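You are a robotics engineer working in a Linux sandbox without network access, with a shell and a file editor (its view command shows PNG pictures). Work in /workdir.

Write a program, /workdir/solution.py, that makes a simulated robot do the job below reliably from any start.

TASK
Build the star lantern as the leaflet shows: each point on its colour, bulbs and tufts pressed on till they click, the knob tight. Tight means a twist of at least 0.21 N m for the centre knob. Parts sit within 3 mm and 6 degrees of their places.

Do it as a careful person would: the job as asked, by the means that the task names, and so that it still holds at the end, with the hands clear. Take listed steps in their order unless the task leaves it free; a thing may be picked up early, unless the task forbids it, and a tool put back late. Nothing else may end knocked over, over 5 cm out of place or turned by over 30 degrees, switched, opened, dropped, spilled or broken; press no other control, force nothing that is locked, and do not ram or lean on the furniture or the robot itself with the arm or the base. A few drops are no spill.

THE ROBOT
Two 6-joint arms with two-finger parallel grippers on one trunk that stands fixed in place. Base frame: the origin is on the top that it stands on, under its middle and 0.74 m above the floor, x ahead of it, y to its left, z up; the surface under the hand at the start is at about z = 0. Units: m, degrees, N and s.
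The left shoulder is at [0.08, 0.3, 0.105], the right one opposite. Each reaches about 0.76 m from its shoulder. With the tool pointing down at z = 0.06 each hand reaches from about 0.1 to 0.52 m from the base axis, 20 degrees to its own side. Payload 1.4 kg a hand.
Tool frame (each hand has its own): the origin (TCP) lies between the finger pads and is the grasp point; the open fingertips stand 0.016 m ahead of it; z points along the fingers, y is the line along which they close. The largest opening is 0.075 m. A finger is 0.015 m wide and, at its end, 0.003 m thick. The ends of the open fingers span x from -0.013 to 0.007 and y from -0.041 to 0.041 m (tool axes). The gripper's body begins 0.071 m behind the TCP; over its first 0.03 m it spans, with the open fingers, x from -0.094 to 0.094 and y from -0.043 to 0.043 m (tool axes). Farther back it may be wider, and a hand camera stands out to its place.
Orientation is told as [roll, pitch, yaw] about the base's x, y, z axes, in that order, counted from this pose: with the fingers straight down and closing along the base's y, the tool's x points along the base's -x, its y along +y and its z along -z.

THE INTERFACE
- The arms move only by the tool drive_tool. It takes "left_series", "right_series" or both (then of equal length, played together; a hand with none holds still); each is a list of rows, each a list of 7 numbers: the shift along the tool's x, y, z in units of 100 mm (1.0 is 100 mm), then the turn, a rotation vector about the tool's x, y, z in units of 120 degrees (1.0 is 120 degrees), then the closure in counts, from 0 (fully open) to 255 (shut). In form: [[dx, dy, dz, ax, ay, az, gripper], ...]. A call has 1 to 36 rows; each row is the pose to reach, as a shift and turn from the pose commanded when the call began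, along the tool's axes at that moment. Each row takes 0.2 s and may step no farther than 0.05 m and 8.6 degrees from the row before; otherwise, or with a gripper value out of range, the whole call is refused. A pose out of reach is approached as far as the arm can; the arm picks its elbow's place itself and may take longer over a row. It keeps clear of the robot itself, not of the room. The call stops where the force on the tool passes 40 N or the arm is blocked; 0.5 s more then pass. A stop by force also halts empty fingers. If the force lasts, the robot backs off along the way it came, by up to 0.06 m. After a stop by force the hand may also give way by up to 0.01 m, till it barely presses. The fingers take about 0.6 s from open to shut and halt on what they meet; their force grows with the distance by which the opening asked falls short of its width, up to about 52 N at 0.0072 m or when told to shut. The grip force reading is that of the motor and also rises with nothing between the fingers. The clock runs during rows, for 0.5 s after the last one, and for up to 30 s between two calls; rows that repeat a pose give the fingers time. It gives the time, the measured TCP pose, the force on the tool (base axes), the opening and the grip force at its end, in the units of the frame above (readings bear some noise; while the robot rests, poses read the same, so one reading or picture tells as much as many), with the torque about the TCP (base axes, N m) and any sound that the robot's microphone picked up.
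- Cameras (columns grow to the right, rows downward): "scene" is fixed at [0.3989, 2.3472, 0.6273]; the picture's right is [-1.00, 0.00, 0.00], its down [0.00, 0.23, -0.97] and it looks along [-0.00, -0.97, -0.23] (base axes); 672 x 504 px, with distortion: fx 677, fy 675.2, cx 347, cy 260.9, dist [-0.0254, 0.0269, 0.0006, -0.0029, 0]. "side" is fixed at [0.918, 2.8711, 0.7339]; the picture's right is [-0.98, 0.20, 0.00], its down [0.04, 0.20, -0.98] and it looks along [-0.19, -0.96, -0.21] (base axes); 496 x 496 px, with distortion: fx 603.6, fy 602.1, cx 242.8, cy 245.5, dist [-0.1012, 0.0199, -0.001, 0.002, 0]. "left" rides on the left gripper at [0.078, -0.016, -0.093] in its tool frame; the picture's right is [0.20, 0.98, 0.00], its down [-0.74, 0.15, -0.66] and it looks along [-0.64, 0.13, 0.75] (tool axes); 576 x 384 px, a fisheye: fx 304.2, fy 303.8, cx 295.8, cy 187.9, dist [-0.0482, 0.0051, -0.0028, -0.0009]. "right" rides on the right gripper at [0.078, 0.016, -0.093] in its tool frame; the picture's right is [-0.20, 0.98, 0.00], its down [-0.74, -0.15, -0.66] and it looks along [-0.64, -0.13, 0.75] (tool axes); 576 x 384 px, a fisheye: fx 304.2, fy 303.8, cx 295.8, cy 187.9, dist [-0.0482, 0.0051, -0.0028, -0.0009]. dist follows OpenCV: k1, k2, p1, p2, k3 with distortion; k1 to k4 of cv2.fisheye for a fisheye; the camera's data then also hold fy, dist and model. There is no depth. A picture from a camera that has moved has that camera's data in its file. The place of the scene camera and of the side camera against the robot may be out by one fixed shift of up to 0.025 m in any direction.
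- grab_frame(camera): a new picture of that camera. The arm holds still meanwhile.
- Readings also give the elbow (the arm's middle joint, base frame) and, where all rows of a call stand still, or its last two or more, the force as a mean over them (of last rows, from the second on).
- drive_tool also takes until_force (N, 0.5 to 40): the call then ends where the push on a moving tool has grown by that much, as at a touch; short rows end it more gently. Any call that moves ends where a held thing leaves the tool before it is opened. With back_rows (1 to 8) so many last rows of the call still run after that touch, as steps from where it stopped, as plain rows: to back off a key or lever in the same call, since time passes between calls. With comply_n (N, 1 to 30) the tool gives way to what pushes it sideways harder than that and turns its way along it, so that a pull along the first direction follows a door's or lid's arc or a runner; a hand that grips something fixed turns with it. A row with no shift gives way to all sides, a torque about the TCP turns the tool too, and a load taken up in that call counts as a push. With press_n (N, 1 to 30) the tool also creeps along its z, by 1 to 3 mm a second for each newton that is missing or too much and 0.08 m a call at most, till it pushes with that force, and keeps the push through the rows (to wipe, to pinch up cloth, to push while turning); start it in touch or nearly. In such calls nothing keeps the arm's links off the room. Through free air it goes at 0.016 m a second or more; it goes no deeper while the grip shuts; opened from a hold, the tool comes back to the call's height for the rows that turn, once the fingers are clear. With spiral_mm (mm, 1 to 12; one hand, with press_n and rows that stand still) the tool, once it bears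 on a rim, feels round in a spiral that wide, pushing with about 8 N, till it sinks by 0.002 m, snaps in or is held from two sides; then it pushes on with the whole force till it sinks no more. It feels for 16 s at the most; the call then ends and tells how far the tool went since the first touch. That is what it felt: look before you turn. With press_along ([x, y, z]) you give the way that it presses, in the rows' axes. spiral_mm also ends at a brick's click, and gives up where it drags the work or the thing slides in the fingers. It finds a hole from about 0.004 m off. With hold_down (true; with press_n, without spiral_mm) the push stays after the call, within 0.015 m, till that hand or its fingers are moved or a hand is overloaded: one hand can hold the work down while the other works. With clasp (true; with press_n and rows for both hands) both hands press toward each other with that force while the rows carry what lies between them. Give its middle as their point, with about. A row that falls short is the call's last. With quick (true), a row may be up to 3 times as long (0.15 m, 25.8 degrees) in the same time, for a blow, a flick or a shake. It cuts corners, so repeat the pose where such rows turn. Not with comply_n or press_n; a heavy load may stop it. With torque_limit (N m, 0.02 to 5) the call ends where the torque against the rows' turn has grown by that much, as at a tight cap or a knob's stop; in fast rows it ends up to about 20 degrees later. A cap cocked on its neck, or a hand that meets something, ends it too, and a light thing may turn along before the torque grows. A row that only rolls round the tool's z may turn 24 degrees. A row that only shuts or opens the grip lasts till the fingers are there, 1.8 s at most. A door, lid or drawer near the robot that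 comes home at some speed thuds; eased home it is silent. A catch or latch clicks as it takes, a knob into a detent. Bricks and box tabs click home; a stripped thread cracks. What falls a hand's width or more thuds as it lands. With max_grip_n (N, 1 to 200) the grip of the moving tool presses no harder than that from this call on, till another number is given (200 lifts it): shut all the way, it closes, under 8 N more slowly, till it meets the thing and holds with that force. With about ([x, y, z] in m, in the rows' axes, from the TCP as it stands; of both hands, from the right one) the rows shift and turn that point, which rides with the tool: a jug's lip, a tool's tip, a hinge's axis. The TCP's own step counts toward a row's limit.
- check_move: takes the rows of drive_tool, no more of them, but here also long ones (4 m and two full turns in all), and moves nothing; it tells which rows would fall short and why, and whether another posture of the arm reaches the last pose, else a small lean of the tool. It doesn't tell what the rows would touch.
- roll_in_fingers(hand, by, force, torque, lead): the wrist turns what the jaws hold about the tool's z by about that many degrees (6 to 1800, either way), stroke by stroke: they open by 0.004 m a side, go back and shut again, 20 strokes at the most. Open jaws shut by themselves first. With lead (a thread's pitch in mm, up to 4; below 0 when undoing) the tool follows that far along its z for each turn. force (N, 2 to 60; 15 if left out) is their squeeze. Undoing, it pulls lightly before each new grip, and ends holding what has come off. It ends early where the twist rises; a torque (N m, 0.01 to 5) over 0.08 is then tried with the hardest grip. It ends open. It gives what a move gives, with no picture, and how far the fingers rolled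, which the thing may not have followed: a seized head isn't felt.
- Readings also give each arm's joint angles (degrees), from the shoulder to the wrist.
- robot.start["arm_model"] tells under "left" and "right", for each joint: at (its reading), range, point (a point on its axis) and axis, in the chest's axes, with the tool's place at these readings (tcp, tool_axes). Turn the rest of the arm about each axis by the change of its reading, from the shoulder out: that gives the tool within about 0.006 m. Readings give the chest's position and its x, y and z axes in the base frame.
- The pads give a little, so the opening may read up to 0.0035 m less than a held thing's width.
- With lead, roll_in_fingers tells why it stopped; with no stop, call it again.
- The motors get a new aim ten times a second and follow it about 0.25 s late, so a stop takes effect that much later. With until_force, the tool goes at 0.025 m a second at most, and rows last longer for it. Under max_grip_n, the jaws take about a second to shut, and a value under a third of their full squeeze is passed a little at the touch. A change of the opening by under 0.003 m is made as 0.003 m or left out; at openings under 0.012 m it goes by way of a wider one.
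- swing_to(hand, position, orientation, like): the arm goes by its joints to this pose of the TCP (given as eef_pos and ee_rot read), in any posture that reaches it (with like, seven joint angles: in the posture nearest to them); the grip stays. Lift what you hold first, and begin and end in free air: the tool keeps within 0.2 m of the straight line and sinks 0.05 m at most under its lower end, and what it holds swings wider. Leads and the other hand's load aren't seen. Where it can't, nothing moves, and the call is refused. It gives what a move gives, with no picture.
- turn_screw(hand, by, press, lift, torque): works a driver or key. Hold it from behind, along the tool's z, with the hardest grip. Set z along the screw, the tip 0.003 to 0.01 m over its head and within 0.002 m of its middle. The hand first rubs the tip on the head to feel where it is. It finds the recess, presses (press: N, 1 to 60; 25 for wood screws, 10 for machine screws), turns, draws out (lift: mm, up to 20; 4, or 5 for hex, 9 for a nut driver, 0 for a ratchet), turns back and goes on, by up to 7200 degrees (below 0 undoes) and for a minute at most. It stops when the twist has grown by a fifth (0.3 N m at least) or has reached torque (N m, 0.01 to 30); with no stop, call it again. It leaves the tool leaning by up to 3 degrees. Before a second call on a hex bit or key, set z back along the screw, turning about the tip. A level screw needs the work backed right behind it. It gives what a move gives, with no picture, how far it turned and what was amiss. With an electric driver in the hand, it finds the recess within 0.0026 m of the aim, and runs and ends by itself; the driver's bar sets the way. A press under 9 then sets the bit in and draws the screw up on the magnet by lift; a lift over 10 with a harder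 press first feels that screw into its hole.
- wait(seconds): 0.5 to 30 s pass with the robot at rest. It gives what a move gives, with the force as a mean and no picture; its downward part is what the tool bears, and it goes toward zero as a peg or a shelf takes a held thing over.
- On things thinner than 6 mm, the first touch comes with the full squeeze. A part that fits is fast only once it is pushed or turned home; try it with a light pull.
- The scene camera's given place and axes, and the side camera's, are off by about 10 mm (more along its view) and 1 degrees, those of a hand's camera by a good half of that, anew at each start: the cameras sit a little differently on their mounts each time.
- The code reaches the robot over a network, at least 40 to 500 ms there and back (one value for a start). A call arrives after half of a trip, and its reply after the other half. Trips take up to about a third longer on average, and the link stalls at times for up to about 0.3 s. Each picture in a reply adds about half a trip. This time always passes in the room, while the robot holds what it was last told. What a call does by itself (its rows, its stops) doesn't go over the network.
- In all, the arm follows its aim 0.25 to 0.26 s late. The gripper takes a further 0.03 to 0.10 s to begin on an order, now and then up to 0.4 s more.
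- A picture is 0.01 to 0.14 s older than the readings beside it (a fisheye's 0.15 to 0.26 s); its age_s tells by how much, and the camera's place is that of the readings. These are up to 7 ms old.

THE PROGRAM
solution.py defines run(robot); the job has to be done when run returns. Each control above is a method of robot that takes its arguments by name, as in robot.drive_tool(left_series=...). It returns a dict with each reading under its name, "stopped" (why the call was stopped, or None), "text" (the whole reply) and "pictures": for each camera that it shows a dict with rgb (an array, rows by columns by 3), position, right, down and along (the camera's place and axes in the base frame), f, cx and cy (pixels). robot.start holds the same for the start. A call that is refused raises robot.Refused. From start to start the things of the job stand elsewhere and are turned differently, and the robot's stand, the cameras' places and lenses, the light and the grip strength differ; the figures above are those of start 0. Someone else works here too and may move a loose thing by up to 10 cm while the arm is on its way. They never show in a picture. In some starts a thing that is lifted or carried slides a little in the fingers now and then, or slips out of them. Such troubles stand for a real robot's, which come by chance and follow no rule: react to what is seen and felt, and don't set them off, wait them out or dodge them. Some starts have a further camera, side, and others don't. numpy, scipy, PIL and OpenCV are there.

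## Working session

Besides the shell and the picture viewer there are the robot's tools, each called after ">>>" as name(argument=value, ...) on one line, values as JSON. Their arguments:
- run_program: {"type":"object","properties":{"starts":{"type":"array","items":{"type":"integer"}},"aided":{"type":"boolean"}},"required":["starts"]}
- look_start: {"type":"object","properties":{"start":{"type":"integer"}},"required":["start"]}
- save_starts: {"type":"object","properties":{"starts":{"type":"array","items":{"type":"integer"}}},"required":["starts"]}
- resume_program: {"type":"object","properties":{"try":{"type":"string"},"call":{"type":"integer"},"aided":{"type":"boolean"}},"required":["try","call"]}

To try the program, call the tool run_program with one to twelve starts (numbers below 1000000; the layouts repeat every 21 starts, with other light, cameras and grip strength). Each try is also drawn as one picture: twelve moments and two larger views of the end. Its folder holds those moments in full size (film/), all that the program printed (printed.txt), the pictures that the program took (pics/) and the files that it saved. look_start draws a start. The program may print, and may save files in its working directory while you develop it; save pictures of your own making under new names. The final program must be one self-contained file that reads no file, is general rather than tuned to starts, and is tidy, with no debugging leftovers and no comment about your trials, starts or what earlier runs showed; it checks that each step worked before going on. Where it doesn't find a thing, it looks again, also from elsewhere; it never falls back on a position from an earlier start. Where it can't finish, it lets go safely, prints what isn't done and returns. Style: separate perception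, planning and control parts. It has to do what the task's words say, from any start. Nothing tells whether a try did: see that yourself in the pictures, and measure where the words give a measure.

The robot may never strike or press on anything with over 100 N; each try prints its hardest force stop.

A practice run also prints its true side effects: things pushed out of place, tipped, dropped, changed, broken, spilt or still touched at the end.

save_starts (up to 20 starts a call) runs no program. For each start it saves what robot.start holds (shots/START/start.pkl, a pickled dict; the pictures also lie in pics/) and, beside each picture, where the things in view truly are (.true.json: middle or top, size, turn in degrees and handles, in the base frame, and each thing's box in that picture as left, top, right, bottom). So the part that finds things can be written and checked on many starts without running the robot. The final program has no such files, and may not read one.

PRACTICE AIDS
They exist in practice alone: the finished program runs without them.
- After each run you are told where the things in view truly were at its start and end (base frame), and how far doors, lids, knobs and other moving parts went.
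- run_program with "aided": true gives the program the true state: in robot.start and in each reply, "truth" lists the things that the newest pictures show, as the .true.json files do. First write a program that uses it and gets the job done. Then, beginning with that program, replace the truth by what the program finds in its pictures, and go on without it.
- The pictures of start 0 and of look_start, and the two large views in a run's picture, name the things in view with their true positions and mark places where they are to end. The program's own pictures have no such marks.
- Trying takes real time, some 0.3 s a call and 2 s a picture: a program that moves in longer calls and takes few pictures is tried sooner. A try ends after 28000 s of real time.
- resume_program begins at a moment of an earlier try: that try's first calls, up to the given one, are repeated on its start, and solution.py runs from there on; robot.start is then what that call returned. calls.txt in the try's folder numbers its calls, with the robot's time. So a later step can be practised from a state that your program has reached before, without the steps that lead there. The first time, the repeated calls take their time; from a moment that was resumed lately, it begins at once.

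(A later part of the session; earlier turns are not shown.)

```bash
cd /workdir; cat parts/60_control.py parts/68_skills.py
```

```text
# =============================================================================
# Control
# =============================================================================

FRICTION = np.array([0.35, 0.24, 0.53, 0.65, 0.75, 0.75]) * DEG
FRICTION_PER_LOAD = np.array([0, 0.138, 0.08, 0.27, 0.28, 0]) * DEG
SAG = np.array([0, 0.06, 0.02, 0.025, 0, 0])
AIM_SCATTER = np.array([0.4, 0.6, 0.8, 0.5, 0.3, 0.3]) * DEG
OPENINGS, CLOSURES = (0, 0.008, 0.016, 0.028, 0.04, 0.057, 0.075), (255, 230, 200, 160, 120, 60, 0)
ROW_SHIFT, ROW_TURN, MOST_ROWS = 0.046, 8 * DEG, 36


class Trouble(Exception):
    """A step did not go as planned; doubted is a thing that has to be looked for anew."""

    def __init__(self, text, doubted=None):
        super().__init__(text)
        self.doubted = doubted


class Missing(Trouble):
    """A thing is not where it was."""

    def __init__(self, thing):
        super().__init__(f"the {thing.name} is not where it was", thing)


def friction(weight):
    """How far a joint's command has to lead before the joint moves."""
    return FRICTION + FRICTION_PER_LOAD * np.abs(weight)


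def closure_for(opening):
    return float(np.interp(opening, OPENINGS, CLOSURES))


class Arm:
    """Drives one arm by its joints, with the friction and the give of each allowed for."""

    def __init__(self, robot, hand, world):
        self.robot, self.hand, self.world = robot, hand, world
        self.calibration, self.chain = world.arms[hand], CHAINS[hand]
        self.command = self.joints_in(robot.start)
        self.links = self.command - give(-gravity(self.chain, self.command))
        self.closure, self.clicks = 0, 0
        self.learnt = np.zeros((3, 6))
        self.read(robot.start)

    def joints_in(self, reply):
        rot = Rotation.from_euler("xyz", reply[f"{self.hand}_ee_rot"], degrees=True).as_matrix() @ DOWN
        return self.chain.solve(pose(reply[f"{self.hand}_eef_pos"], rot))[0]

    def read(self, reply):
        """Takes in a reply; a link stays where it was for as long as the slack of its joint allows."""
        self.reply, self.motors, self.opening = reply, self.joints_in(reply), reply[f"{self.hand}_opening"]
        self.clicks += any(line.startswith("heard:") and ("snap" in line or "click" in line) for line in reply["text"].splitlines())
        weight, lead = gravity(self.chain, self.motors), self.command - self.motors
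        limit = np.maximum(friction(weight), np.abs(lead) - AIM_SCATTER)
        most, least = (give(STIFFNESS * np.clip(lead + s * AIM_SCATTER, -limit, limit) - weight) for s in (1, -1))
        self.links = np.clip(self.links, self.motors - most, self.motors - least)
        self.world.follow(self.hand, self.motors)

    @property
    def angles(self):
        return self.motors + self.calibration.lead(self.motors - self.links)

    @property
    def tool(self):
        return self.calibration.tool(self.angles)

    def state(self, picture=None):
        return View(self.hand, picture, self.motors, self.motors - self.links, self.opening)

    def view(self):
        return self.state(Picture(self.robot.grab_frame(camera=self.hand)["pictures"][self.hand]))

    def twist_about(self, point):
        """The torque on the tool about the upright axis through a point."""
        force, torque = (self.reply[f"{self.hand}_wrist_{name}"] for name in ("force", "torque"))
        return torque[2] + np.cross(self.tool[:3, 3] - point, force)[2]

    def rows(self, start, commands):
        """The rows of one call that lead from the command start through these commands."""
        moves = inverse(self.chain.tool(start)) @ self.chain.tool(np.array(commands))
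        turns = Rotation.from_matrix(moves[:, :3, :3]).as_rotvec() / (120 * DEG)
        return {f"{self.hand}_series": np.c_[moves[:, :3, 3] * 10, turns, np.full(len(moves), self.closure)].tolist()}

    def steps_between(self, a, b, speed=1.0):
        """How many rows it takes from one set of joint values to another."""
        tools = self.chain.tool(np.linspace(a, b, 9))
        steps = np.array([difference(p, q) for p, q in itertools.pairwise(tools)]).reshape(-1, 2, 3)
        return int((8 * np.linalg.norm(steps, axis=2) / (ROW_SHIFT, ROW_TURN)).max() / speed) + 1

    def drive(self, commands, **options):
        """Plays joint commands, a row each."""
        commands = np.clip(commands, self.chain.low + DEG / 2, self.chain.high - DEG / 2)
        commands = np.vstack([np.linspace(a, b, self.steps_between(a, b) + 1)[1:]
                              for a, b in itertools.pairwise([self.command, *commands])])
        for part in np.array_split(commands, (len(commands) - 1) // MOST_ROWS + 1):
            reply = self.robot.drive_tool(**self.rows(self.command, part), **options)
            self.command = self.joints_in(reply) if reply["stopped"] else part[-1]
            self.read(reply)
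            if reply["stopped"]:
                log("STOP", reply["stopped"])
                self.regain()
                raise Trouble(reply["stopped"])

    def regain(self):
        """Makes the robot's commanded pose the one where the arm stands."""
        self.command, self.learnt[0] = self.motors, 0
        with suppress(self.robot.Refused):
            self.read(self.robot.swing_to(hand=self.hand, position=list(self.reply[f"{self.hand}_eef_pos"]),
                                          orientation=list(self.reply[f"{self.hand}_ee_rot"])))

    def command_for(self, angles, sense=0, load=0.0):
        """The command that brings the links to angles, each moving in its sense, against a load on the joints."""
        weight = gravity(self.chain, angles)
        lead = sense * friction(weight) + self.learnt[sense, range(6)] + (load - SAG * weight) / STIFFNESS
        return angles - self.calibration.lead(give(STIFFNESS * lead - weight)) + lead

    def follow(self, path, hold=2, load=lambda angles: 0.0):
        """Carries the links through path, a row for each of its points; returns the sense of their last steps."""
        at, commands = self.angles, []
        for angles in path:
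            sense = np.where(np.abs(angles - at) > 0.02 * DEG, np.sign(angles - at), 0).astype(int)
            at = np.where(sense, angles, at)
            commands.append(self.command_for(at, sense, load(at)))
        before = self.angles  # dev
        self.drive(commands + commands[-1:] * hold)
        log_move(self, before, at, sense)
        return sense

    def travel(self, waypoints, speed=0.8):
        self.learnt[0] = 0
        self.follow(np.vstack([np.linspace(a, b, self.steps_between(a, b, speed) + 1)[1:] for a, b in itertools.pairwise(waypoints)]))
        if np.any(np.abs(self.command - self.motors) > friction(gravity(self.chain, self.motors)) + 2.5 * DEG):
            log("SHORT", (self.command - self.motors) / DEG)
            self.regain()

    def line(self, goal):
        """Moves the tool straight to a pose."""
        start = self.tool
        twist = difference(goal, start)
        count = int(max(np.linalg.norm(twist[:3]) / 0.008, np.linalg.norm(twist[3:]) / (4 * DEG))) + 2
        self.follow(self.calibration.solve(np.array([nudged(start, twist * s) for s in np.arange(1, count + 1) / count]))[0])

    def aim(self, point, goal, with_yaw=False):
        """Joint values at which a point of the tool lies as in the tool pose goal, by shoulder and wrist alone."""
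        angles, target = self.angles, apply(goal, point[None])[0]
        axes, joints = ([0, 1, 2, 5], [1, 3, 4, 5]) if with_yaw else ([0, 1, 2], [1, 3, 4])
        for _ in range(3):
            tool = self.calibration.tool(angles)
            miss = np.r_[target - apply(tool, point[None])[0], difference(goal, tool)[3:]]
            slopes = self.chain.jacobian(angles, apply(self.chain.tool(angles), point[None])[0])
            angles[joints] += np.linalg.solve(slopes[axes][:, joints], miss[axes])
        return angles

    def miss(self, point, goal, with_yaw=False):
        """How far off its goal the point would come down by the shoulder alone."""
        step = (self.aim(point, goal, with_yaw) - self.angles)[3:]
        slopes = self.chain.jacobian(self.angles, apply(self.chain.tool(self.angles), point[None])[0])[:, 3:]
        return np.linalg.norm(np.r_[slopes[:2] @ step, with_yaw * 0.05 * slopes[5] @ step])

    def settle(self, point, goal, tolerance, with_yaw=False):
        """Trims the wrist until the shoulder alone will bring the point down on its goal; learns what each joint needs."""
        for _ in range(14):
            if self.miss(point, goal, with_yaw) < tolerance:
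                return
            step = (self.aim(point, goal, with_yaw) - self.angles) * [0, 0, 0, 1, 1, 1]
            step[np.abs(step) * [0, 0, 0, 0.22, 0.17, 0.07] < tolerance / 2] = 0
            before = self.angles  # dev
            target = self.angles + 0.85 * step
            sense = self.follow([target])
            error = np.where(sense, 0.2 * np.clip(target - self.angles, -0.6 * DEG, 0.6 * DEG), 0.7 * (target - self.angles))
            self.learnt[sense, range(6)] = np.clip(self.learnt[sense, range(6)] + error, -2 * DEG, 2 * DEG)
            log("trim", step[3:] / DEG, (self.angles - before) / DEG, self.learnt[:, 2:5].ravel() / DEG, level=2)

    def dip(self, shoulder, rows=3):
        """Turns the shoulder alone to an angle."""
        self.follow(np.linspace(self.angles, self.angles + (shoulder - self.angles[1]) * np.eye(6)[1], rows + 1)[1:])

    def pressing(self, point, force):
        """The joint torques, by posture, with which a point of the tool pushes straight down."""
        return lambda angles: -force * self.chain.jacobian(angles, apply(self.chain.tool(angles), point[None])[0])[2]

    def push(self, point, goal, force, **options):
        """Pushes down with a point of the tool, where the tool pose goal has it. A stop only ends the push."""
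        angles = self.aim(point, goal)
        with suppress(Trouble):
            self.drive([self.command_for(angles, 0, self.pressing(point, force)(angles))] * 3, **options)

    def rise(self, height):
        """Lifts the tool straight up, by as much of a height as the arm can."""
        tools = np.array([shifted(self.tool, UP * height * share) for share in (1, 0.75, 0.5, 0.25)])
        self.line(tools[(self.calibration.solve(tools)[1] > 0).argmax()])

    def rest(self):
        self.drive([self.command_for(self.angles)] * 3)

    def fingers(self, opening, **options):
        """Sets the fingers while the links stay where they are."""
        self.closure = closure_for(opening)
        self.drive([self.command_for(self.angles)] * 6, **options)


# =============================================================================
# Handling the parts
# =============================================================================

HELD_SPREAD = np.array([1.0 * MM, 0.3 * MM, 0.6 * MM, 0.4 * DEG, 1.0 * DEG, 1.5 * DEG])
SET_SPREAD = np.array([2 * MM, 2 * MM, 0.5 * MM, 0.3 * DEG, 0.3 * DEG, 2 * DEG])
# The rim that each kind has to pass on the way down: its height above the seat, and the aim's tolerance.
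RIMS = {kind: np.array(sizes) * MM for kind, sizes in
        {"bulb": (10, 0.6), "tuft": (10.2, 0.6), "point": (7, 1.0), "rosette": (24.2, 0.6), "knob": (7, 0.6)}.items()}
RESTING, REST_SPREAD = ("point", "rosette"), np.array([2.5 * MM, 2.5 * MM, 2 * MM, 1.5 * DEG, 1.5 * DEG, 3 * DEG])
BESIDE, OVER_POINTS = 0.01, 0.056
# Where to try for a hole in turn, ahead of the hand and to its left (mm).
TRIALS = ((0, 0), (0, 0), (-1.6, 0), (1.6, 0), (0, 1.6), (0, -1.6), (-3.2, 0), (3.2, 0))
CLICK_FORCES = (10, 16, 22, 27, 32, 36, 39, 39)
DRAWING_FORCE = 3
THREAD_PITCH, TIGHT, SNUG = 1.25 * MM, 0.36, 0.08


class Hands:
    """Picks parts up, sets them down and mounts them."""

    def __init__(self, rig):
        self.rig, self.world, self.frame = rig, rig.world, rig.frame

    @staticmethod
    def grips(arm, thing):
        return -0.005 < arm.opening - GRIPS[thing.kind][1] * MM < 0.003

    def close_on(self, arm, thing):
        arm.fingers(0, max_grip_n=GRIPS[thing.kind][2])
        log("opening", arm.opening, arm.reply[arm.hand + "_grip_force"])
        if not self.grips(arm, thing):
            arm.fingers(approach_opening(thing.kind))
            raise Trouble(f"the fingers did not close on the {thing.name}", thing)

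    def line_up(self, arm, point, goal, tolerance, things, with_yaw=False):
        """Looks and trims until a picture shows that a point of the tool will come down as in the pose goal()."""
        for slack in (1, 1, 1.5, 2, 3):
            self.rig.look(arm, *things)
            log("miss", arm.miss(point(), goal(), with_yaw) * 1000)
            if arm.miss(point(), goal(), with_yaw) < slack * tolerance:
                return
            arm.settle(point(), goal(), 0.7 * tolerance, with_yaw)
        raise Trouble("the hand does not line up")

    def grasp(self, arm, thing, grip):
        """Closes the fingers on a thing; returns its pose in the tool's axes."""
        def over(height):
            return shifted(thing.pose @ grip, UP * height)

        clear = thing.shape.height - GRIPS[thing.kind][0] * MM + 0.008
        arm.closure = closure_for(approach_opening(thing.kind))
        self.rig.approach(arm, lambda: over(clear), thing)
        arm.line(over(clear))
        self.rig.look(arm, thing)
        arm.line(over(0.005))
        self.line_up(arm, lambda: PAD, lambda: over(0), 0.0012, [thing])
        arm.dip(arm.aim(PAD, over(0.0005))[1])
        self.rig.look(arm, thing)
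        held = inverse(arm.tool) @ thing.pose
        log("grip off", difference(arm.tool, over(0)) * ([1000] * 3 + [1 / DEG] * 3))
        self.close_on(arm, thing)
        held[1, 3] = 0
        return held

    def pick(self, arm, thing, grip):
        held = self.grasp(arm, thing, grip)
        self.world.put(thing, held, HELD_SPREAD * [1, 1, 1, 1, 1, 1 + 3 * (thing.kind == "point")], arm.hand)
        arm.rise(0.06)
        self.rig.look(arm, thing)
        log("held", difference(thing.pose, inverse(grip)) * ([1000] * 3 + [1 / DEG] * 3))
        if not self.grips(arm, thing):
            raise Trouble(f"the {thing.name} has slipped out")

    def release(self, arm, thing):
        """Lets go and lifts the hand; returns whether a picture shows the thing where it was left."""
        arm.fingers((GRIPS[thing.kind][1] + 14) * MM)
        arm.rise(0.045)
        return thing in self.rig.look(arm, thing)

    def set_down(self, arm, thing, place):
        def over(height):
            return shifted(place @ inverse(thing.pose), UP * height)

        self.rig.hover(arm, over(0.03))
        self.rig.look(arm, thing)
        arm.line(over(0.006))
        arm.dip(arm.aim(thing.pose[:3, 3], over(-0.004))[1])
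        arm.push(thing.pose[:3, 3], over(0), 2)
        arm.rest()
        now = arm.tool @ thing.pose
        log("set down", now[2, 3] * 1000, lean_of(now) / DEG)
        if now[2, 3] > 0.007:
            raise Trouble(f"something lies under the {thing.name}")
        self.world.put(thing, flat_pose(*now[:2, 3], yaw_of(now)), SET_SPREAD)
        self.release(arm, thing)

    def slide_frame(self, arm, handle, grip, shift):
        """Slides the frame over the table by a handle in its middle."""
        centre = self.grasp(arm, handle, grip)[:3, 3]
        arm.line(shifted(arm.tool, shift))
        arm.rest()
        self.world.put(self.frame, flat_pose(*apply(arm.tool, centre[None])[0, :2], yaw_of(self.frame.pose)), 2 * SET_SPREAD)
        arm.fingers(approach_opening(handle.kind))
        arm.rise(0.045)

    def draw(self, arm, point, tip, touch, shift):
        """Draws a point over the table with the shut fingers' tip pressed lightly on its top."""
        def over(height):
            return shifted(point.pose @ touch, UP * height)

        arm.closure = closure_for(0)
        self.rig.approach(arm, lambda: over(0.022), point)
        arm.line(over(0.008))
        self.line_up(arm, lambda: tip, lambda: over(0), 0.002, [point])
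        arm.dip(arm.aim(tip, over(0))[1])
        arm.push(tip, over(0), DRAWING_FORCE)
        start = arm.tool
        log("touch", (apply(start, tip[None])[0] - point.pose[:3, 3]) * 1000)
        path = np.array([shifted(start, shift * share) for share in np.linspace(0, 1, 20)[1:]])
        arm.follow(arm.calibration.solve(path)[0], load=arm.pressing(tip, DRAWING_FORCE))
        moved = np.diff(apply(np.array([start, arm.tool]), tip[None]), axis=0)[0, 0] * [1, 1, 0]
        log("drawn", shift * 1000, moved * 1000, apply(arm.tool, tip[None])[0, 2] * 1000)
        self.rig.look(arm)  # dev
        self.world.put(point, shifted(point.pose, moved), NEW_SPREAD)
        arm.rise(0.04)
        self.rig.verify(arm, point)

    def off_seat(self, arm, thing, seat):
        """How far a part lies from a seat on the frame: sideways, upward and in its turn."""
        off = inverse(self.frame.pose @ seat) @ (arm.tool @ thing.pose if thing.holder else thing.pose)
        log_seat(arm, thing, self.frame.pose @ seat)
        return np.hypot(*off[:2, 3]), off[2, 3], lean_of(off) if thing.shape.round else np.linalg.norm(difference(off, pose())[3:])

    def sink(self, arm, point, seat):
        """Lowers a point between its neighbours, outward of its seat where there is more room."""
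        def over(height):
            return self.frame.pose @ seat @ pose([BESIDE, 0, height]) @ inverse(point.pose)

        self.rig.approach(arm, lambda: over(OVER_POINTS), self.frame, point)
        arm.line(over(OVER_POINTS))
        self.line_up(arm, lambda: point.pose[:3, 3], lambda: over(OVER_POINTS - 0.005), 0.003, [self.frame, point], True)
        arm.line(over(0.014))
        self.rig.look(arm, point)
        if self.off_seat(arm, point, seat)[1] > 0.024:
            raise Trouble(f"the {point.name} catches on the way down")

    def enter(self, arm, thing, seat, aside):
        """Lets a held part down on its seat, aiming aside of it; returns whether it goes in."""
        def over(height):
            return shifted(self.frame.pose @ seat @ inverse(thing.pose), aside + UP * height)

        rim, tolerance = RIMS[thing.kind]
        arm.line(over(rim + 0.005))
        if self.off_seat(arm, thing, seat)[1] > rim + 0.015:
            raise Trouble(f"something is in the way of the {thing.name}")
        self.line_up(arm, lambda: thing.pose[:3, 3], lambda: over(rim - MM), tolerance, [self.frame, thing], not thing.shape.round)
        tip = thing.pose[:3, 3]
        arm.dip(arm.aim(tip, over(rim - 0.003))[1])
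        log_seat(arm, thing, self.frame.pose @ seat, "dipped")
        arm.follow(np.linspace(arm.angles, arm.aim(tip, over(0)), 4)[1:])
        arm.push(tip, over(0), 4)
        sideways, height, _ = self.off_seat(arm, thing, seat)
        if height < -0.004 or sideways > 0.008:
            raise Trouble(f"the {thing.name} has come down beside its seat")
        if thing.kind == "knob":
            self.twist(arm, (arm.tool @ thing.pose)[:3, 3], 45 * DEG, 6)
            return self.stays_down(arm)
        if abs(height - rim) < 0.0045 and thing.shape.round:
            self.world.touch(arm.state(), thing, self.frame, height - rim)
        return height < max(rim / 2, rim - 0.006)

    @staticmethod
    def stays_down(arm):
        """Whether what the hand grips holds against a light pull."""
        arm.rest()
        start = arm.tool
        arm.line(shifted(start, UP * 0.008))
        risen = arm.tool[2, 3] - start[2, 3]
        log("risen", risen * 1000)
        arm.line(start)
        return risen < 0.005

    def click(self, arm, thing, seat, clicks):
        """Presses a part ever harder till the microphone has counted more than so many clicks."""
        tip, goal = thing.pose[:3, 3], self.frame.pose @ seat @ inverse(thing.pose)
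        for force in CLICK_FORCES:
            if arm.clicks > clicks:
                break
            arm.push(tip, goal, force, max_grip_n=max(GRIPS[thing.kind][2], 1.35 * force))
            log("pressed", force, arm.clicks - clicks, arm.reply[arm.hand + "_wrist_force"])
        arm.push(tip, goal, 3)
        if arm.clicks == clicks:
            raise Trouble(f"the {thing.name} does not click")

    def mount(self, arm, thing, seat):
        """Sets a held part on a seat of the frame, makes it fast as its kind needs, and lets go."""
        if thing.kind == "point":
            self.sink(arm, thing, seat)
        else:
            above = shifted(seat, UP * (RIMS[thing.kind][0] + 0.005))
            self.rig.approach(arm, lambda: self.frame.pose @ above @ inverse(thing.pose), self.frame, thing)
        axes, clicks = turn(2, bearing(arm.tool[:3, 1]) - np.pi / 2)[:, :2], arm.clicks
        if not any(self.enter(arm, thing, seat, axes @ trial * MM) for trial in TRIALS):
            raise Trouble(f"the {thing.name} does not go on its seat")
        if thing.kind in ("bulb", "tuft"):
            self.click(arm, thing, seat, clicks)
        arm.rest()
        self.world.loosen(self.frame, NUDGE)
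        if thing.kind in RESTING:
            self.world.put_on(thing, self.frame, seat, REST_SPREAD)
            if not self.release(arm, thing):
                self.rig.verify(arm, thing)
        else:
            self.world.attach(thing, self.frame, shifted(seat, UP * 0.006 * (thing.kind == "knob")))
            self.release(arm, thing)

    @staticmethod
    def twist(arm, centre, angle, press):
        """Turns the hand clockwise about the upright axis through centre, pressing down there."""
        start = arm.tool
        turns = -np.linspace(0, angle, int(angle / (5 * DEG)) + 2)[1:]
        path = arm.calibration.solve(pose(centre, turn(2, turns)) @ pose(-centre) @ start)[0]
        arm.follow(path, 3, arm.pressing(apply(inverse(start), centre[None])[0], press))

    def turn_knob(self, arm, knob, sweep, twists):
        """Turns the gripped knob by sweep or till it is tight, noting its twists; returns the angle and whether it is."""
        turned = 0.0
        while True:
            resistance = twists[-1] - np.median(twists) if len(twists) > 4 else 0.0
            if turned > sweep - 4 * DEG or (turned and resistance > TIGHT):
                return turned, resistance > TIGHT
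            step, press = (8 * DEG, 14) if resistance > SNUG else (25 * DEG, 8)
            step = min(step, sweep - turned)
            self.twist(arm, knob.pose[:3, 3], step, press)
            twists.append(arm.twist_about(knob.pose[:3, 3]))
            turned += step

    def tighten(self, arm, knob, stroke, twists):
        """Screws the knob down stroke by stroke; twists holds what the wrist has felt of it so far."""
        def at(angle, height):
            return pose(knob.pose[:3, 3] + UP * height) @ grip_pose("knob", angle, stroke.pitch)

        heading, sweep, turned = stroke.heading, stroke.sweep, stroke.sweep / 2
        arm.closure = closure_for(approach_opening("knob"))
        self.rig.approach(arm, lambda: at(heading - turned, 0.012), self.frame, knob)
        arm.line(at(heading - turned, 0.006))
        for _ in range(int(2700 * DEG / sweep)):
            arm.follow(arm.calibration.solve(np.array([at(angle, 0.006) for angle in heading - np.linspace(turned, 0, 30)[1:]]))[0])
            self.world.loosen(self.frame, NUDGE)
            self.line_up(arm, lambda: PAD, lambda: at(heading, 0), 0.001, [self.frame, knob])
            arm.dip(arm.aim(PAD, at(heading, 0.002))[1])
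            self.close_on(arm, knob)
            count = len(twists)  # dev
            turned, tight = self.turn_knob(arm, knob, sweep, twists)
            log("knob", round(turned / DEG), (inverse(self.frame.pose) @ knob.pose)[:3, 3] * 1000, yaw_of(self.frame.pose) / DEG, np.array(twists[count:]))
            lowered = shifted(knob.seat, -UP * THREAD_PITCH * turned / (2 * np.pi))
            self.world.attach(knob, self.frame, max(lowered, SEATS["knob"][0], key=lambda seat: seat[2, 3]))
            arm.rest()
            if tight:
                self.world.loosen(knob, np.r_[0, 0, 2 * MM, 0, 0, 0])
                if self.release(arm, knob) and self.off_seat(arm, knob, SEATS["knob"][0])[1] > 0.003:
                    raise Trouble("the knob binds before it is down")
                return
            arm.fingers(approach_opening("knob"))
        raise Trouble("the knob does not get tight")

    def back_off(self, arm):
        """Lifts the hand clear after a trouble; returns the part that has slipped out of it, if any."""
        thing = self.rig.held(arm)
        with suppress(Trouble):
            arm.rest()
            if thing is None and arm.closure == CLOSURES[0]:
                arm.fingers(arm.opening + 0.016)
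            arm.rise(np.clip(0.13 - arm.tool[2, 3], 0.005, 0.07))
        return thing if thing and not self.grips(arm, thing) else None
```

```bash
cd /workdir; cat parts/70_task.py src/devkit.py tmp/sv.py tmp/dv.py tmp/ed.py src/exp_drop.py
```

```text
# =============================================================================
# The job
# =============================================================================

STEPS = (["bulb"] * 5 + [f"{colour} point" for colour in ("yellow", "red", "white", "blue", "green")]
         + ["rosette", "knob", "tightening"] + ["tuft"] * 5)
TRIES, SLIDES, AWKWARD_SEAT, AWKWARD_CARRY = 20, 8, 2.5, 10.5


def kit():
    things = [Thing("frame", frame_shape()), Thing("leaflet", leaflet_shape()), Thing("block", block_shape())]
    things += [Thing("point", point_shape(colour), colour) for colour in ARM_COLOURS]
    things += [Thing("rosette", rosette_shape()), Thing("knob", knob_shape())]
    return things + [Thing(kind, shape) for kind, shape in (("tuft", tuft_shape()), ("bulb", bulb_shape())) for _ in range(5)]


class Builder:
    """Takes the leaflet's steps in their order, and each again after a trouble."""

    def __init__(self, rig):
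        self.rig, self.world, self.frame, self.hands = rig, rig.world, rig.frame, Hands(rig)
        self.steps, self.twists = list(STEPS), []
        self.part = self.seat = self.plan = None
        self.failed, self.last_seen, self.slides_left = [], {}, SLIDES

    def loose(self, name):
        return [thing for thing in self.world.things if thing.name == name and thing not in self.frame.mounted]

    def free_seats(self, name):
        used = [part.seat[:2, 3] for part in self.frame.mounted if part.name == name]
        return [seat for seat in SEATS[name] if all(np.linalg.norm(seat[:2, 3] - other) > 0.01 for other in used)]

    def choose(self, name):
        """The loose part of this name that is the easiest to mount next, and its seat."""
        parts, seats = [thing for thing in self.loose(name) if thing.pose is not None], self.free_seats(name)

        def costs(thing, place):
            return np.array([grip_costs(room, thing.kind, place).min(1) for room in self.rig.rooms_for(thing).values()])

        sources = np.array([costs(part, part.pose) for part in parts])
        targets = np.array([costs(parts[0], self.frame.pose @ seat) for seat in seats])
        table = (sources[:, None] + targets).min((2, 3)).clip(None, 50)
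        order = min(itertools.permutations(range(len(seats)), len(parts)), key=lambda o: (table[range(len(o)), o] ** 2).sum())
        first = table[range(len(order)), order].argmin()
        return parts[first], seats[order[first]]

    def locate(self, name):
        """Looks for the frame and for the loose parts of a name, if they are not known."""
        for kind in dict.fromkeys(("frame", name)):
            things = self.loose(kind)
            unknown = [thing for thing in things if thing.pose is None]
            if unknown and (kind in self.last_seen or unknown == things):
                look_for(self.rig, unknown, self.last_seen.pop(kind, None))

    def take_arm(self, hand):
        """The arm that is to work, once the other one is out of its way."""
        self.rig.park(self.rig.other(self.rig.arms[hand]))
        return self.rig.arms[hand]

    def lose(self, thing):
        """Gives up the place of a thing, to look for it round there."""
        self.last_seen[thing.name] = (self.rig.arms[thing.holder].tool if thing.holder else thing.pose)[:3, 3]
        for other in self.loose(thing.name) if thing.kind == "bulb" and not thing.holder else [thing]:
            self.world.forget(other)

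    def shift_frame(self, band):
        """Slides the frame toward a band of distances from an arm, if there is room; returns whether it did."""
        shift = plan_frame_shift(self.world, self.frame, band) if self.slides_left else None
        handle = [self.frame, *(part for part in self.frame.mounted if part.kind in ("rosette", "knob"))][-1]
        plan = None if shift is None else plan_slide(self.rig.rooms_for(handle), handle.kind, handle.pose, shift)
        if plan:
            log("== slide", plan[0], self.frame.pose[:2, 3], shift * 1000)
            self.slides_left -= 1
            self.hands.slide_frame(self.take_arm(plan[0]), handle, plan[1], shift)
            self.lose(self.frame)
        return plan is not None

    def bring_point_nearer(self, point):
        """Draws a far point toward an arm if there is room; returns whether it did."""
        places = nearer_places(self.world, self.rig.rooms_for(point), point)
        plan = plan_draw(places, self.rig.rooms_for(point, opening=2 * MM), point)
        if plan:
            log("== draw", plan[0], point.pose[:2, 3], plan[3] * 1000)
            self.hands.draw(self.take_arm(plan[0]), point, *plan[1:])
        return plan is not None

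    def rests_on_seat(self, part, seat):
        """Whether a part that needs no fastening has been seen at its place."""
        sideways, height, turned = self.hands.off_seat(None, part, seat)
        return part.kind in RESTING and sideways < 0.003 and abs(height) < 0.0035 and turned < 5 * DEG

    def fetch(self, name):
        """Picks up the next part of a name, unless it is at its place or something has first to be brought nearer."""
        self.part, self.seat = self.choose(name)
        if self.rests_on_seat(self.part, self.seat):
            self.world.attach(self.part, self.frame, self.seat)
            return
        rooms, goal, self.plan = self.rig.rooms_for(self.part), self.frame.pose @ self.seat, None
        awkward = min(grip_costs(room, self.part.kind, goal).min() for room in rooms.values()) > AWKWARD_SEAT
        if self.shift_frame(BEST_REACH if awkward or len(self.failed) > 2 else FAIR_REACH):
            return
        self.plan = plan_transfer(self.world, rooms, self.part, goal, self.failed)
        if self.part.kind == "point" and (self.plan is None or self.plan.cost > AWKWARD_CARRY + 2 * len(self.failed)):
            if self.bring_point_nearer(self.part):
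                return
        if self.plan is None:
            raise Trouble(f"the {name} is out of reach")
        arm = self.take_arm(self.plan.hand)
        log("==", name, arm.hand, "cost", round(self.plan.cost, 1), "pitch", round(self.plan.pitch / DEG), self.part.pose[:2, 3], "" if self.plan.staging is None else self.plan.staging[:2, 3])
        self.hands.pick(arm, self.part, self.plan.grip)

    def deliver(self):
        """Takes the held part to its seat; to the table instead if it is to be gripped anew."""
        part, staging = self.part, self.plan.staging
        arm = self.take_arm(part.holder)
        target = self.frame.pose @ self.seat if staging is None else staging
        place = easiest_turn(self.rig.rooms_for(part)[arm.hand], part, target, staging is None)
        if place is None or self.failed.count(self.plan) > 1 + (part.kind == "bulb"):
            self.put_away(arm, part)
        elif staging is None:
            self.hands.mount(arm, part, inverse(self.frame.pose) @ place)
        else:
            self.hands.set_down(arm, part, place)

    def put_away(self, arm, part):
        place = easiest_spot(self.world, self.rig.rooms_for(part)[arm.hand], part)
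        if place is None:
            raise Trouble(f"there is no place to put the {part.name} down")
        self.hands.set_down(arm, part, place)

    def tighten(self):
        knob = next(part for part in self.frame.mounted if part.kind == "knob")
        self.plan = plan_stroke(self.rig.rooms_for(knob), knob, self.failed)
        if self.plan is None:
            raise Trouble("no hand can turn the knob")
        log("== tighten", self.plan.hand, np.array([self.plan.pitch, self.plan.heading, self.plan.sweep]) / DEG)
        self.hands.tighten(self.take_arm(self.plan.hand), knob, self.plan, self.twists)

    def recover(self, trouble):
        """Gets the hands clear and gives up the places of things that have gone."""
        log("!! TROUBLE", trouble)
        gone = [trouble.doubted] if trouble.doubted else []
        if not isinstance(trouble, Missing):
            self.failed.append(self.plan)
        for arm in self.rig.arms.values():
            if np.abs(arm.angles - PARKED).max() > 8 * DEG:
                gone += filter(None, [self.hands.back_off(arm)])
        for thing in dict.fromkeys(gone):
            self.lose(self.frame if thing in self.frame.mounted else thing)

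    def take_step(self, name):
        left = len(self.loose(name))
        self.failed, self.plan = [], None
        for _ in range(TRIES):
            try:
                self.locate(name)
                if name == "tightening":
                    return self.tighten()
                if self.part and self.part.holder:
                    self.deliver()
                else:
                    self.fetch(name)
            except Trouble as trouble:
                self.recover(trouble)
            if len(self.loose(name)) < left:
                return None
        raise Trouble(f"the {name} fails again and again")

    def build(self):
        while self.steps:
            self.take_step(self.steps[0])
            self.steps.pop(0)
            log_step(self)

    def let_go(self):
        """Puts down what a hand still holds and takes both hands away from the work."""
        for arm in self.rig.arms.values():
            with suppress(Trouble, self.rig.robot.Refused):
                if self.rig.held(arm):
                    self.put_away(arm, self.rig.held(arm))
            with suppress(Trouble, self.rig.robot.Refused):
                self.rig.park(arm)


def run(robot):
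    builder = Builder(Rig(robot, World(kit())))
    try:
        look_round(builder.rig)
        builder.build()
    except (Trouble, robot.Refused) as trouble:
        print(f"Giving up: {trouble}. Not done: {', '.join(builder.steps)}.")
    else:
        print("The lantern is built.")
    finally:
        builder.let_go()
import sys,os,pickle,time,traceback; sys.path[:0]=['/workdir/tmp','/workdir/src']
from lantern import *
import lantern, lay
np.set_printoptions(precision=2,suppress=True,linewidth=190)
KIND={'star frame':'frame','lantern bulb':'bulb','tinsel tuft':'tuft','centre knob':'knob','centre rosette':'rosette'}
SHOW6=np.array([1000]*3+[1/DEG]*3)
def start_no(): return int(os.getcwd().split('start')[-1].split('_')[0])
def tpose(t):
    a=np.radians(t['yaw']); c=np.array(t['centre']); n=t['name']
    if n=='star frame': return flat_pose(c[0],c[1],a+np.pi/2)@pose([-.0065,0,0])
    P=flat_pose(c[0],c[1],a,max(t['foot_top_z'][0],0))
    return P@pose([-.0191,0,0]) if 'point' in n else P
def true_things(s):
    out=[]
    for t in lay.things(s%21):
        n=t['name']
        if 'point' in n: c=n.split()[0]; th=Thing('point',point_shape(c),c)
        elif n in KIND: th=Thing(KIND[n],globals()[KIND[n]+'_shape']())
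        else: continue
        th.true=tpose(t); out.append(th)
    return out
def true_world(s):
    T=true_things(s); W=World(T+[Thing('leaflet',leaflet_shape()),Thing('block',block_shape())])
    for t in T: W.put(t,t.true,np.array([1,1,.2,.002*1000,.002*1000,10*(not t.shape.round)])*MM)
    fr=[t for t in T if t.kind=='frame'][0]; W.put(W.things[-2],fr.true@pose([.19,0,0]),np.zeros(6))
    b=np.array([t.true[:3,3] for t in T if t.kind=='bulb']).reshape(-1,3)
    if len(b)>1: d=b[0]-b[1]; W.put(W.things[-1],flat_pose(*b.mean(0)[:2],bearing(d)),np.zeros(6))
    return W
VERB=[2]; RAW=[]; QUIET=[0]; CALLS=[0]
def _v(self):
    r=self.robot.grab_frame(camera=self.hand); d=r["pictures"][self.hand]; v=self.state(Picture(d))
    v.no=CALLS[0]; RAW.append((self.hand,d,v.motors,v.lag,v.opening)); v.raw=RAW[-1]; del RAW[:-3]; watch(r.get('truth')); return v
Arm.view=_v
TRUTH={}
def watch(truth):
    if isinstance(truth,dict): truth=truth.get('things',[])
    for t in truth or []:
        n=t['name']; c=np.array(t['centre']); old=TRUTH.setdefault(n,[])
        if all(np.linalg.norm(c-o)>.008 for o in old):
            if old and (t['foot_top_z'][0]<.008 or t['tilt']>12) and (len(old)>=5 or n.split()[1] not in('bulb','tuft')): print('   TRUTH',n,t['centre'],t['yaw'],'tilt',t['tilt'],t['foot_top_z'])
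            old.append(c)
def compare(W,s):
    T=true_things(s); fr=W.things[0]; A=[t for t in T if t.kind=='frame'][0].true@inverse(fr.pose); out=[]
    for t in W.things:
        if t.kind in('frame','block'): continue
        if t.pose is None: out.append(t.name+' MISSING'); continue
        if t.kind=='leaflet': rel=inverse(fr.pose)@t.pose; out.append(f'leaflet {rel[:2,3]} {yaw_of(rel)/DEG:.0f}'); continue
        e=min([np.linalg.norm((A@t.pose-u.true)[:2,3])*1000 for u in T if u.name==t.name]+[999]); out.append(f'{t.name[:4]} {e:.0f}')
    print('SURVEY',', '.join(out))
def log(*a,level=1):
    if level<=VERB[0]: print(' '*2*level+' '.join(f'{x:.2f}' if isinstance(x,float) and abs(x)>.1 else f'{x:.4f}' if isinstance(x,float) else str(x) for x in a),f'@{CALLS[0]}' if str(a[0])[:2] in('==','!!') else '')
def log_seat(arm,thing,seat,tag='seat'):
    p=arm.tool@thing.pose if thing.holder else thing.pose; R=turn(2,bearing(arm.tool[:3,1])-np.pi/2) if arm else np.eye(3); d=difference(p,seat)
    print(f'  {tag} {thing.kind}',both(R.T)@d*SHOW6*[1,1,1,1,1,not thing.shape.round])
class Counting:
    def __init__(s,robot): s._r=robot; s.start=robot.start; s.Refused=robot.Refused
    def __getattr__(s,k):
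        f=getattr(s._r,k)
        def g(**kw):
            CALLS[0]+=1; r=f(**kw)
            for l in r['text'].splitlines():
                if l.startswith('heard'): print('   ',l,f'@{CALLS[0]}')
            return r
        return g
def checkpoint(B):
    rig=B.rig; rb=rig.robot; rig.robot=None
    rig.view=None
    for a in rig.arms.values(): a.robot=None
    for v in rig.samples.values(): v.picture.__dict__.pop('colours',None); v.picture.image=v.picture.image[:,:,:1].astype(np.uint8); v.raw=None
    pickle.dump((B,CALLS[0]),open(f'ck{CALLS[0]}.pkl','wb')); rig.robot=rb
    for a in rig.arms.values(): a.robot=rb
    print(f'checkpoint {CALLS[0]} left {len(B.steps)} cpu {time.process_time():.0f}')
def restore(robot,path):
    B,CALLS[0]=pickle.load(open(path,'rb')); B.rig.robot=rb=Counting(robot)
    for a in B.rig.arms.values(): a.robot=rb
    return B
def begin(robot):
    if robot.start['t']>0: return restore(robot,open('/workdir/tmp/resume.txt').read().strip())
    B=Builder(Rig(Counting(robot),World(kit()))); look_round(B.rig); compare(B.world,start_no()); checkpoint(B); return B
def overlay(view,fit,text):
    im=cv2.resize(np.asarray(view.raw[1]['rgb'])[:,:,::-1],None,fx=3,fy=3,interpolation=cv2.INTER_CUBIC)
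    px=getattr(fit,'pixels',view.picture.project(apply(fit.pose,fit.shape.corners)))
    for u in px: cv2.circle(im,(int((u[0]*3+1)*16),int((u[1]*3+1)*16)),20,(255,0,255),-1,cv2.LINE_AA,4)
    c=(px.min(0)+px.max(0))/2*3; h=max(np.ptp(px,axis=0).max()*3*.7,110); M=np.array([[-190/h,0,190+c[0]*190/h],[0,-190/h,190+c[1]*190/h]])
    im=cv2.warpAffine(cv2.GaussianBlur(im,(0,0),max(h/500,.3)),M,(380,380)); cv2.putText(im,text,(3,14),0,.45,(0,255,255),1); return im
SHOW=[lambda thing,fit: not fit.good]
def log_fit(world,view,thing,fit):
    if QUIET[0]: return
    if VERB[0]>=2 or not fit.good: print(f'   fit #{view.no} {thing.name} good{int(fit.good)} m{fit.match:.2f} t{fit.tint:.2f} n{fit.count}',fit.twist*SHOW6)
    n=f'{view.no:04d}_{thing.name.replace(" ","")}'
    if not fit.good: pickle.dump((world,view.raw,world.things.index(thing)),open(f'case_{n}.pkl','wb'))
    if SHOW[0](thing,fit): cv2.imwrite(f'fit_{n}.png',overlay(view,fit,f'{view.no} {thing.name} m{fit.match:.2f} t{fit.tint:.2f} n{fit.count}'))
_find=lantern.find
def _f(world,views,things,area=AREA):
    QUIET[0]=1; miss=[t for t in things if t.pose is None]; r=_find(world,views,things,area); QUIET[0]=0
    if miss: print('   find',things[0].name,len(views),'views',[t.pose[:2,3] for t in miss if t.pose is not None] if area is not AREA else '',r)
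    return r
def log_move(arm,before,at,sense):
    free=sys._getframe(2).f_code.co_name
    held=[t.kind for t in arm.world.things if t.holder==arm.hand]
    with open('moves.pkl','ab') as f: pickle.dump((CALLS[0],arm.hand,held,free,before,at,arm.angles,sense,arm.command,arm.motors,arm.learnt.copy()),f)
lantern.log_move=log_move
lantern.find=_f; lantern.log=log; lantern.log_fit=log_fit; lantern.log_seat=log_seat; lantern.log_step=checkpoint
def whole(robot):
    B=begin(robot)
    try: B.build(); print('DONE')
    except (Trouble,robot.Refused) as e: print('GIVE UP',e,B.steps)
    B.let_go()
def main(robot,body):
    out=sys.stdout; sys.stdout=open('log.txt','w',buffering=1)
    try: body(robot)
    except Exception: traceback.print_exc(file=sys.stdout); print(traceback.format_exc()[-300:],file=out)
    sys.stdout=out
DROP=[False]; DRNG=np.random.default_rng(5); LAST=[None]
_rows=Arm.rows; _drive=Arm.drive
def _r(self,start,commands):
    out=_rows(self,start,commands); rows=out[self.hand+'_series']
    if DROP[0] is True and len(rows)>7 and any(t.holder==self.hand for t in self.world.things) and sys._getframe(4).f_code.co_name=="travel":
        k=int(DRNG.integers(0,len(rows)-5)); c=closure_for(self.opening+.008)
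        for r in rows[k:]: r[6]=c
        print('   DROP at row',k,'of',len(rows),self.chain.tool(commands[min(k+2,len(rows)-1)])[:3,3]); DROP[0]='done'
    return out
def _d(self,commands,**kw):
    _drive(self,commands,**kw)
    if DROP[0]=='done':
        DROP[0]=False; self.fingers(0); raise Trouble('dropped on purpose')
import sys; sys.path[:0]=['/workdir/src']
from devkit import *
import devkit, copy, glob
devkit.QUIET[0]=1; lantern.log_fit=lambda *a:None; lantern.find=devkit._find
def mkview(raw):
    h,d,m,l,o=raw; v=View(h,Picture(d),m,l,o); v.raw=raw; v.no=0; return v
def truth_of(DATA):
    T=[]
    for _,tr in DATA:
        tr=tr.get('things') if isinstance(tr,dict) else tr
        for t in tr or []:
            n=t['name']; k=n.split()[0]+' point' if 'point' in n else KIND.get(n)
            if not k: continue
            c=np.array(t['centre'])
            if k not in('bulb','tuft'): T=[x for x in T if x[0]!=k]
            T=[x for x in T if x[0]!=k or np.linalg.norm(x[1]['centre']-c)>.01]+[(k,t)]
    return T
def load(s):
    MARK,W1,DATA=pickle.load(open(f'/workdir/runs/034_start{s}/survey.pkl','rb'))
    return MARK,W1,DATA,truth_of(DATA)
def err(W,T,name,p):
    A=tpose(dict(T)['frame'])@inverse(W.things[0].pose)
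    return min([np.linalg.norm((A@p-tpose(t))[:2,3])*1000 for k,t in T if k==name]+[999])
STARTS=[42,43,44,46,47,49,51,52,55,56,58,59]
if __name__=='__main__':
  for s in map(int,sys.argv[1:]):
    MARK,W1,DATA,T=load(s); W=MARK['world']; f=MARK['first']
    views=[mkview(r) for r,_ in DATA[f-MARK['nviews']:f+9]][-24:]
    print(s,len(DATA),f,MARK['last'],'truth',len(T),'final:',[(t.name,round(e)) for t in W1.things if t.name in SEATS for e in [999 if t.pose is None else err(W1,T,t.name,t.pose)] if e>7])
    for name in SEATS:
        th=[t for t in W.things if t.name==name]; t=th[0]; out=[]
        for place in itertools.islice(candidates(W,views,t,AREA),len(th)+4):
            b=W.snapshot(); sc=votes(W,views,t.shape.spots+t.shape.halo,place[None])[0]
            W.put(t,place,NEW_SPREAD*[1,1,1,1,1,not t.shape.round]); F=[]
            lantern.log_fit=lambda w,v,tt,fit:F.append(fit)
            a,r=confirm(W,views,t); e=err(W,T,name,t.pose); sc2=votes(W,views,t.shape.spots+t.shape.halo,t.pose[None])[0]
            out.append(f"{'T' if e<8 else 'F'} v{sc:.2f}/{sc2:.2f} {a}:{r} m{np.mean([x.match for x in F]+[0]*(not F)):.2f} t{np.mean([x.tint for x in F]+[0]*(not F)):.2f}"); W.restore(b)
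        print('   ',name[:6],' | '.join(out))
from sv import *
from m import sheet
def loadd(run):
    W,DATA=pickle.load(open(f'/workdir/runs/{run}/data.pkl','rb')); return W,[mkview(r) for r,_ in DATA],truth_of(DATA)
def crop(W,v,c,size=.035,out=250):
    cam=W.camera(v); px,seen=W.in_sight(v,c[None]); d=np.linalg.norm(c-cam[:3,3]); h=size/d*304
    M=np.array([[-out/2/h,0,out/2+px[0,0]*out/2/h],[0,-out/2/h,out/2+px[0,1]*out/2/h]])
    return seen[0],d,M
if __name__=='__main__':
    W,V,T=loadd(sys.argv[1]); A=W.things[0].pose@inverse(tpose(dict(T)['frame'])); ims=[]
    for k,t in T:
        if t['tilt']>5 or t['foot_top_z'][0]>.012:
            c=apply(A,np.array([t['centre']]))[0]; print(k,t['centre'],t['yaw'],t['tilt'])
            L=sorted([(d,i,M) for i,v in enumerate(V) for s,d,M in [crop(W,v,c,.035 if k in('bulb','tuft') else .09,210)] if s],key=lambda x:x[0])[:4]
            for d,i,M in L:
                im=cv2.warpAffine(np.asarray(V[i].raw[1]['rgb'])[:,:,::-1],M,(210,210),flags=cv2.INTER_CUBIC); cv2.putText(im,f'{i} {d:.2f}',(3,14),0,.45,(0,255,255),1); ims.append(im)
    cv2.imwrite('/workdir/tmp/a.png',sheet(ims,8))
def sub(f,a,b,n=1):
    f='/workdir/'+f if '/' in f else __import__('glob').glob(f'/workdir/parts/{f}*')[0]
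    s=open(f).read(); assert s.count(a)>=1,(f,a); open(f,'w').write(s.replace(a,b) if n==0 else s.replace(a,b,n))
def between(f,a,b,new):
    f='/workdir/'+f if '/' in f else __import__('glob').glob(f'/workdir/parts/{f}*')[0]
    s=open(f).read(); i=s.index(a); j=s.index(b,i) if b else len(s); open(f,'w').write(s[:i]+new+s[j:])
from devkit import *
import devkit
DATA=[]
def body(robot):
    Arm.rows=devkit._r; Arm.drive=devkit._d
    VERB[0]=1; B=begin(robot); rig=B.rig; W=B.world; DRNG.bit_generator.advance(start_no())
    for name in ['bulb']*5+['tuft']*5+['knob','rosette','yellow point','white point']:
        try:
            B.failed=[]; B.part=None
            while not (B.part and B.part.holder): B.locate('frame'); B.fetch(name)
            DROP[0]=True; B.deliver(); print('no drop?')
        except Trouble as e:
            print('!!',e); DROP[0]=False
            if e.doubted: W.forget(e.doubted)
            for arm in rig.arms.values():
                if rig.held(arm): B.hands.back_off(arm); W.forget(rig.held(arm))
    ov=Arm.view
    def view(self):
        r=self.robot.grab_frame(camera=self.hand); d=r["pictures"][self.hand]; v=self.state(Picture(d)); v.no=CALLS[0]; v.raw=(self.hand,d,v.motors,v.lag,v.opening)
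        DATA.append((v.raw,r.get('truth'))); return v
    Arm.view=view
    s=Survey(rig); arms=list(rig.arms.values())
    for i in range(36):
        with suppress(Trouble): s.explore(arms)
        if i%12==11: s.seen*=.3
    pickle.dump((W,DATA),open('data.pkl','wb'))
    T={}
    for _,tr in DATA:
        for t in (tr.get('things') if isinstance(tr,dict) else tr): T[(t['name'],tuple(np.round(t['centre'],2)))]=t
    for k in sorted(T): t=T[k]; print(t['name'],t['centre'],t['yaw'],'tilt',t['tilt'],t['foot_top_z'],t['size'])
```

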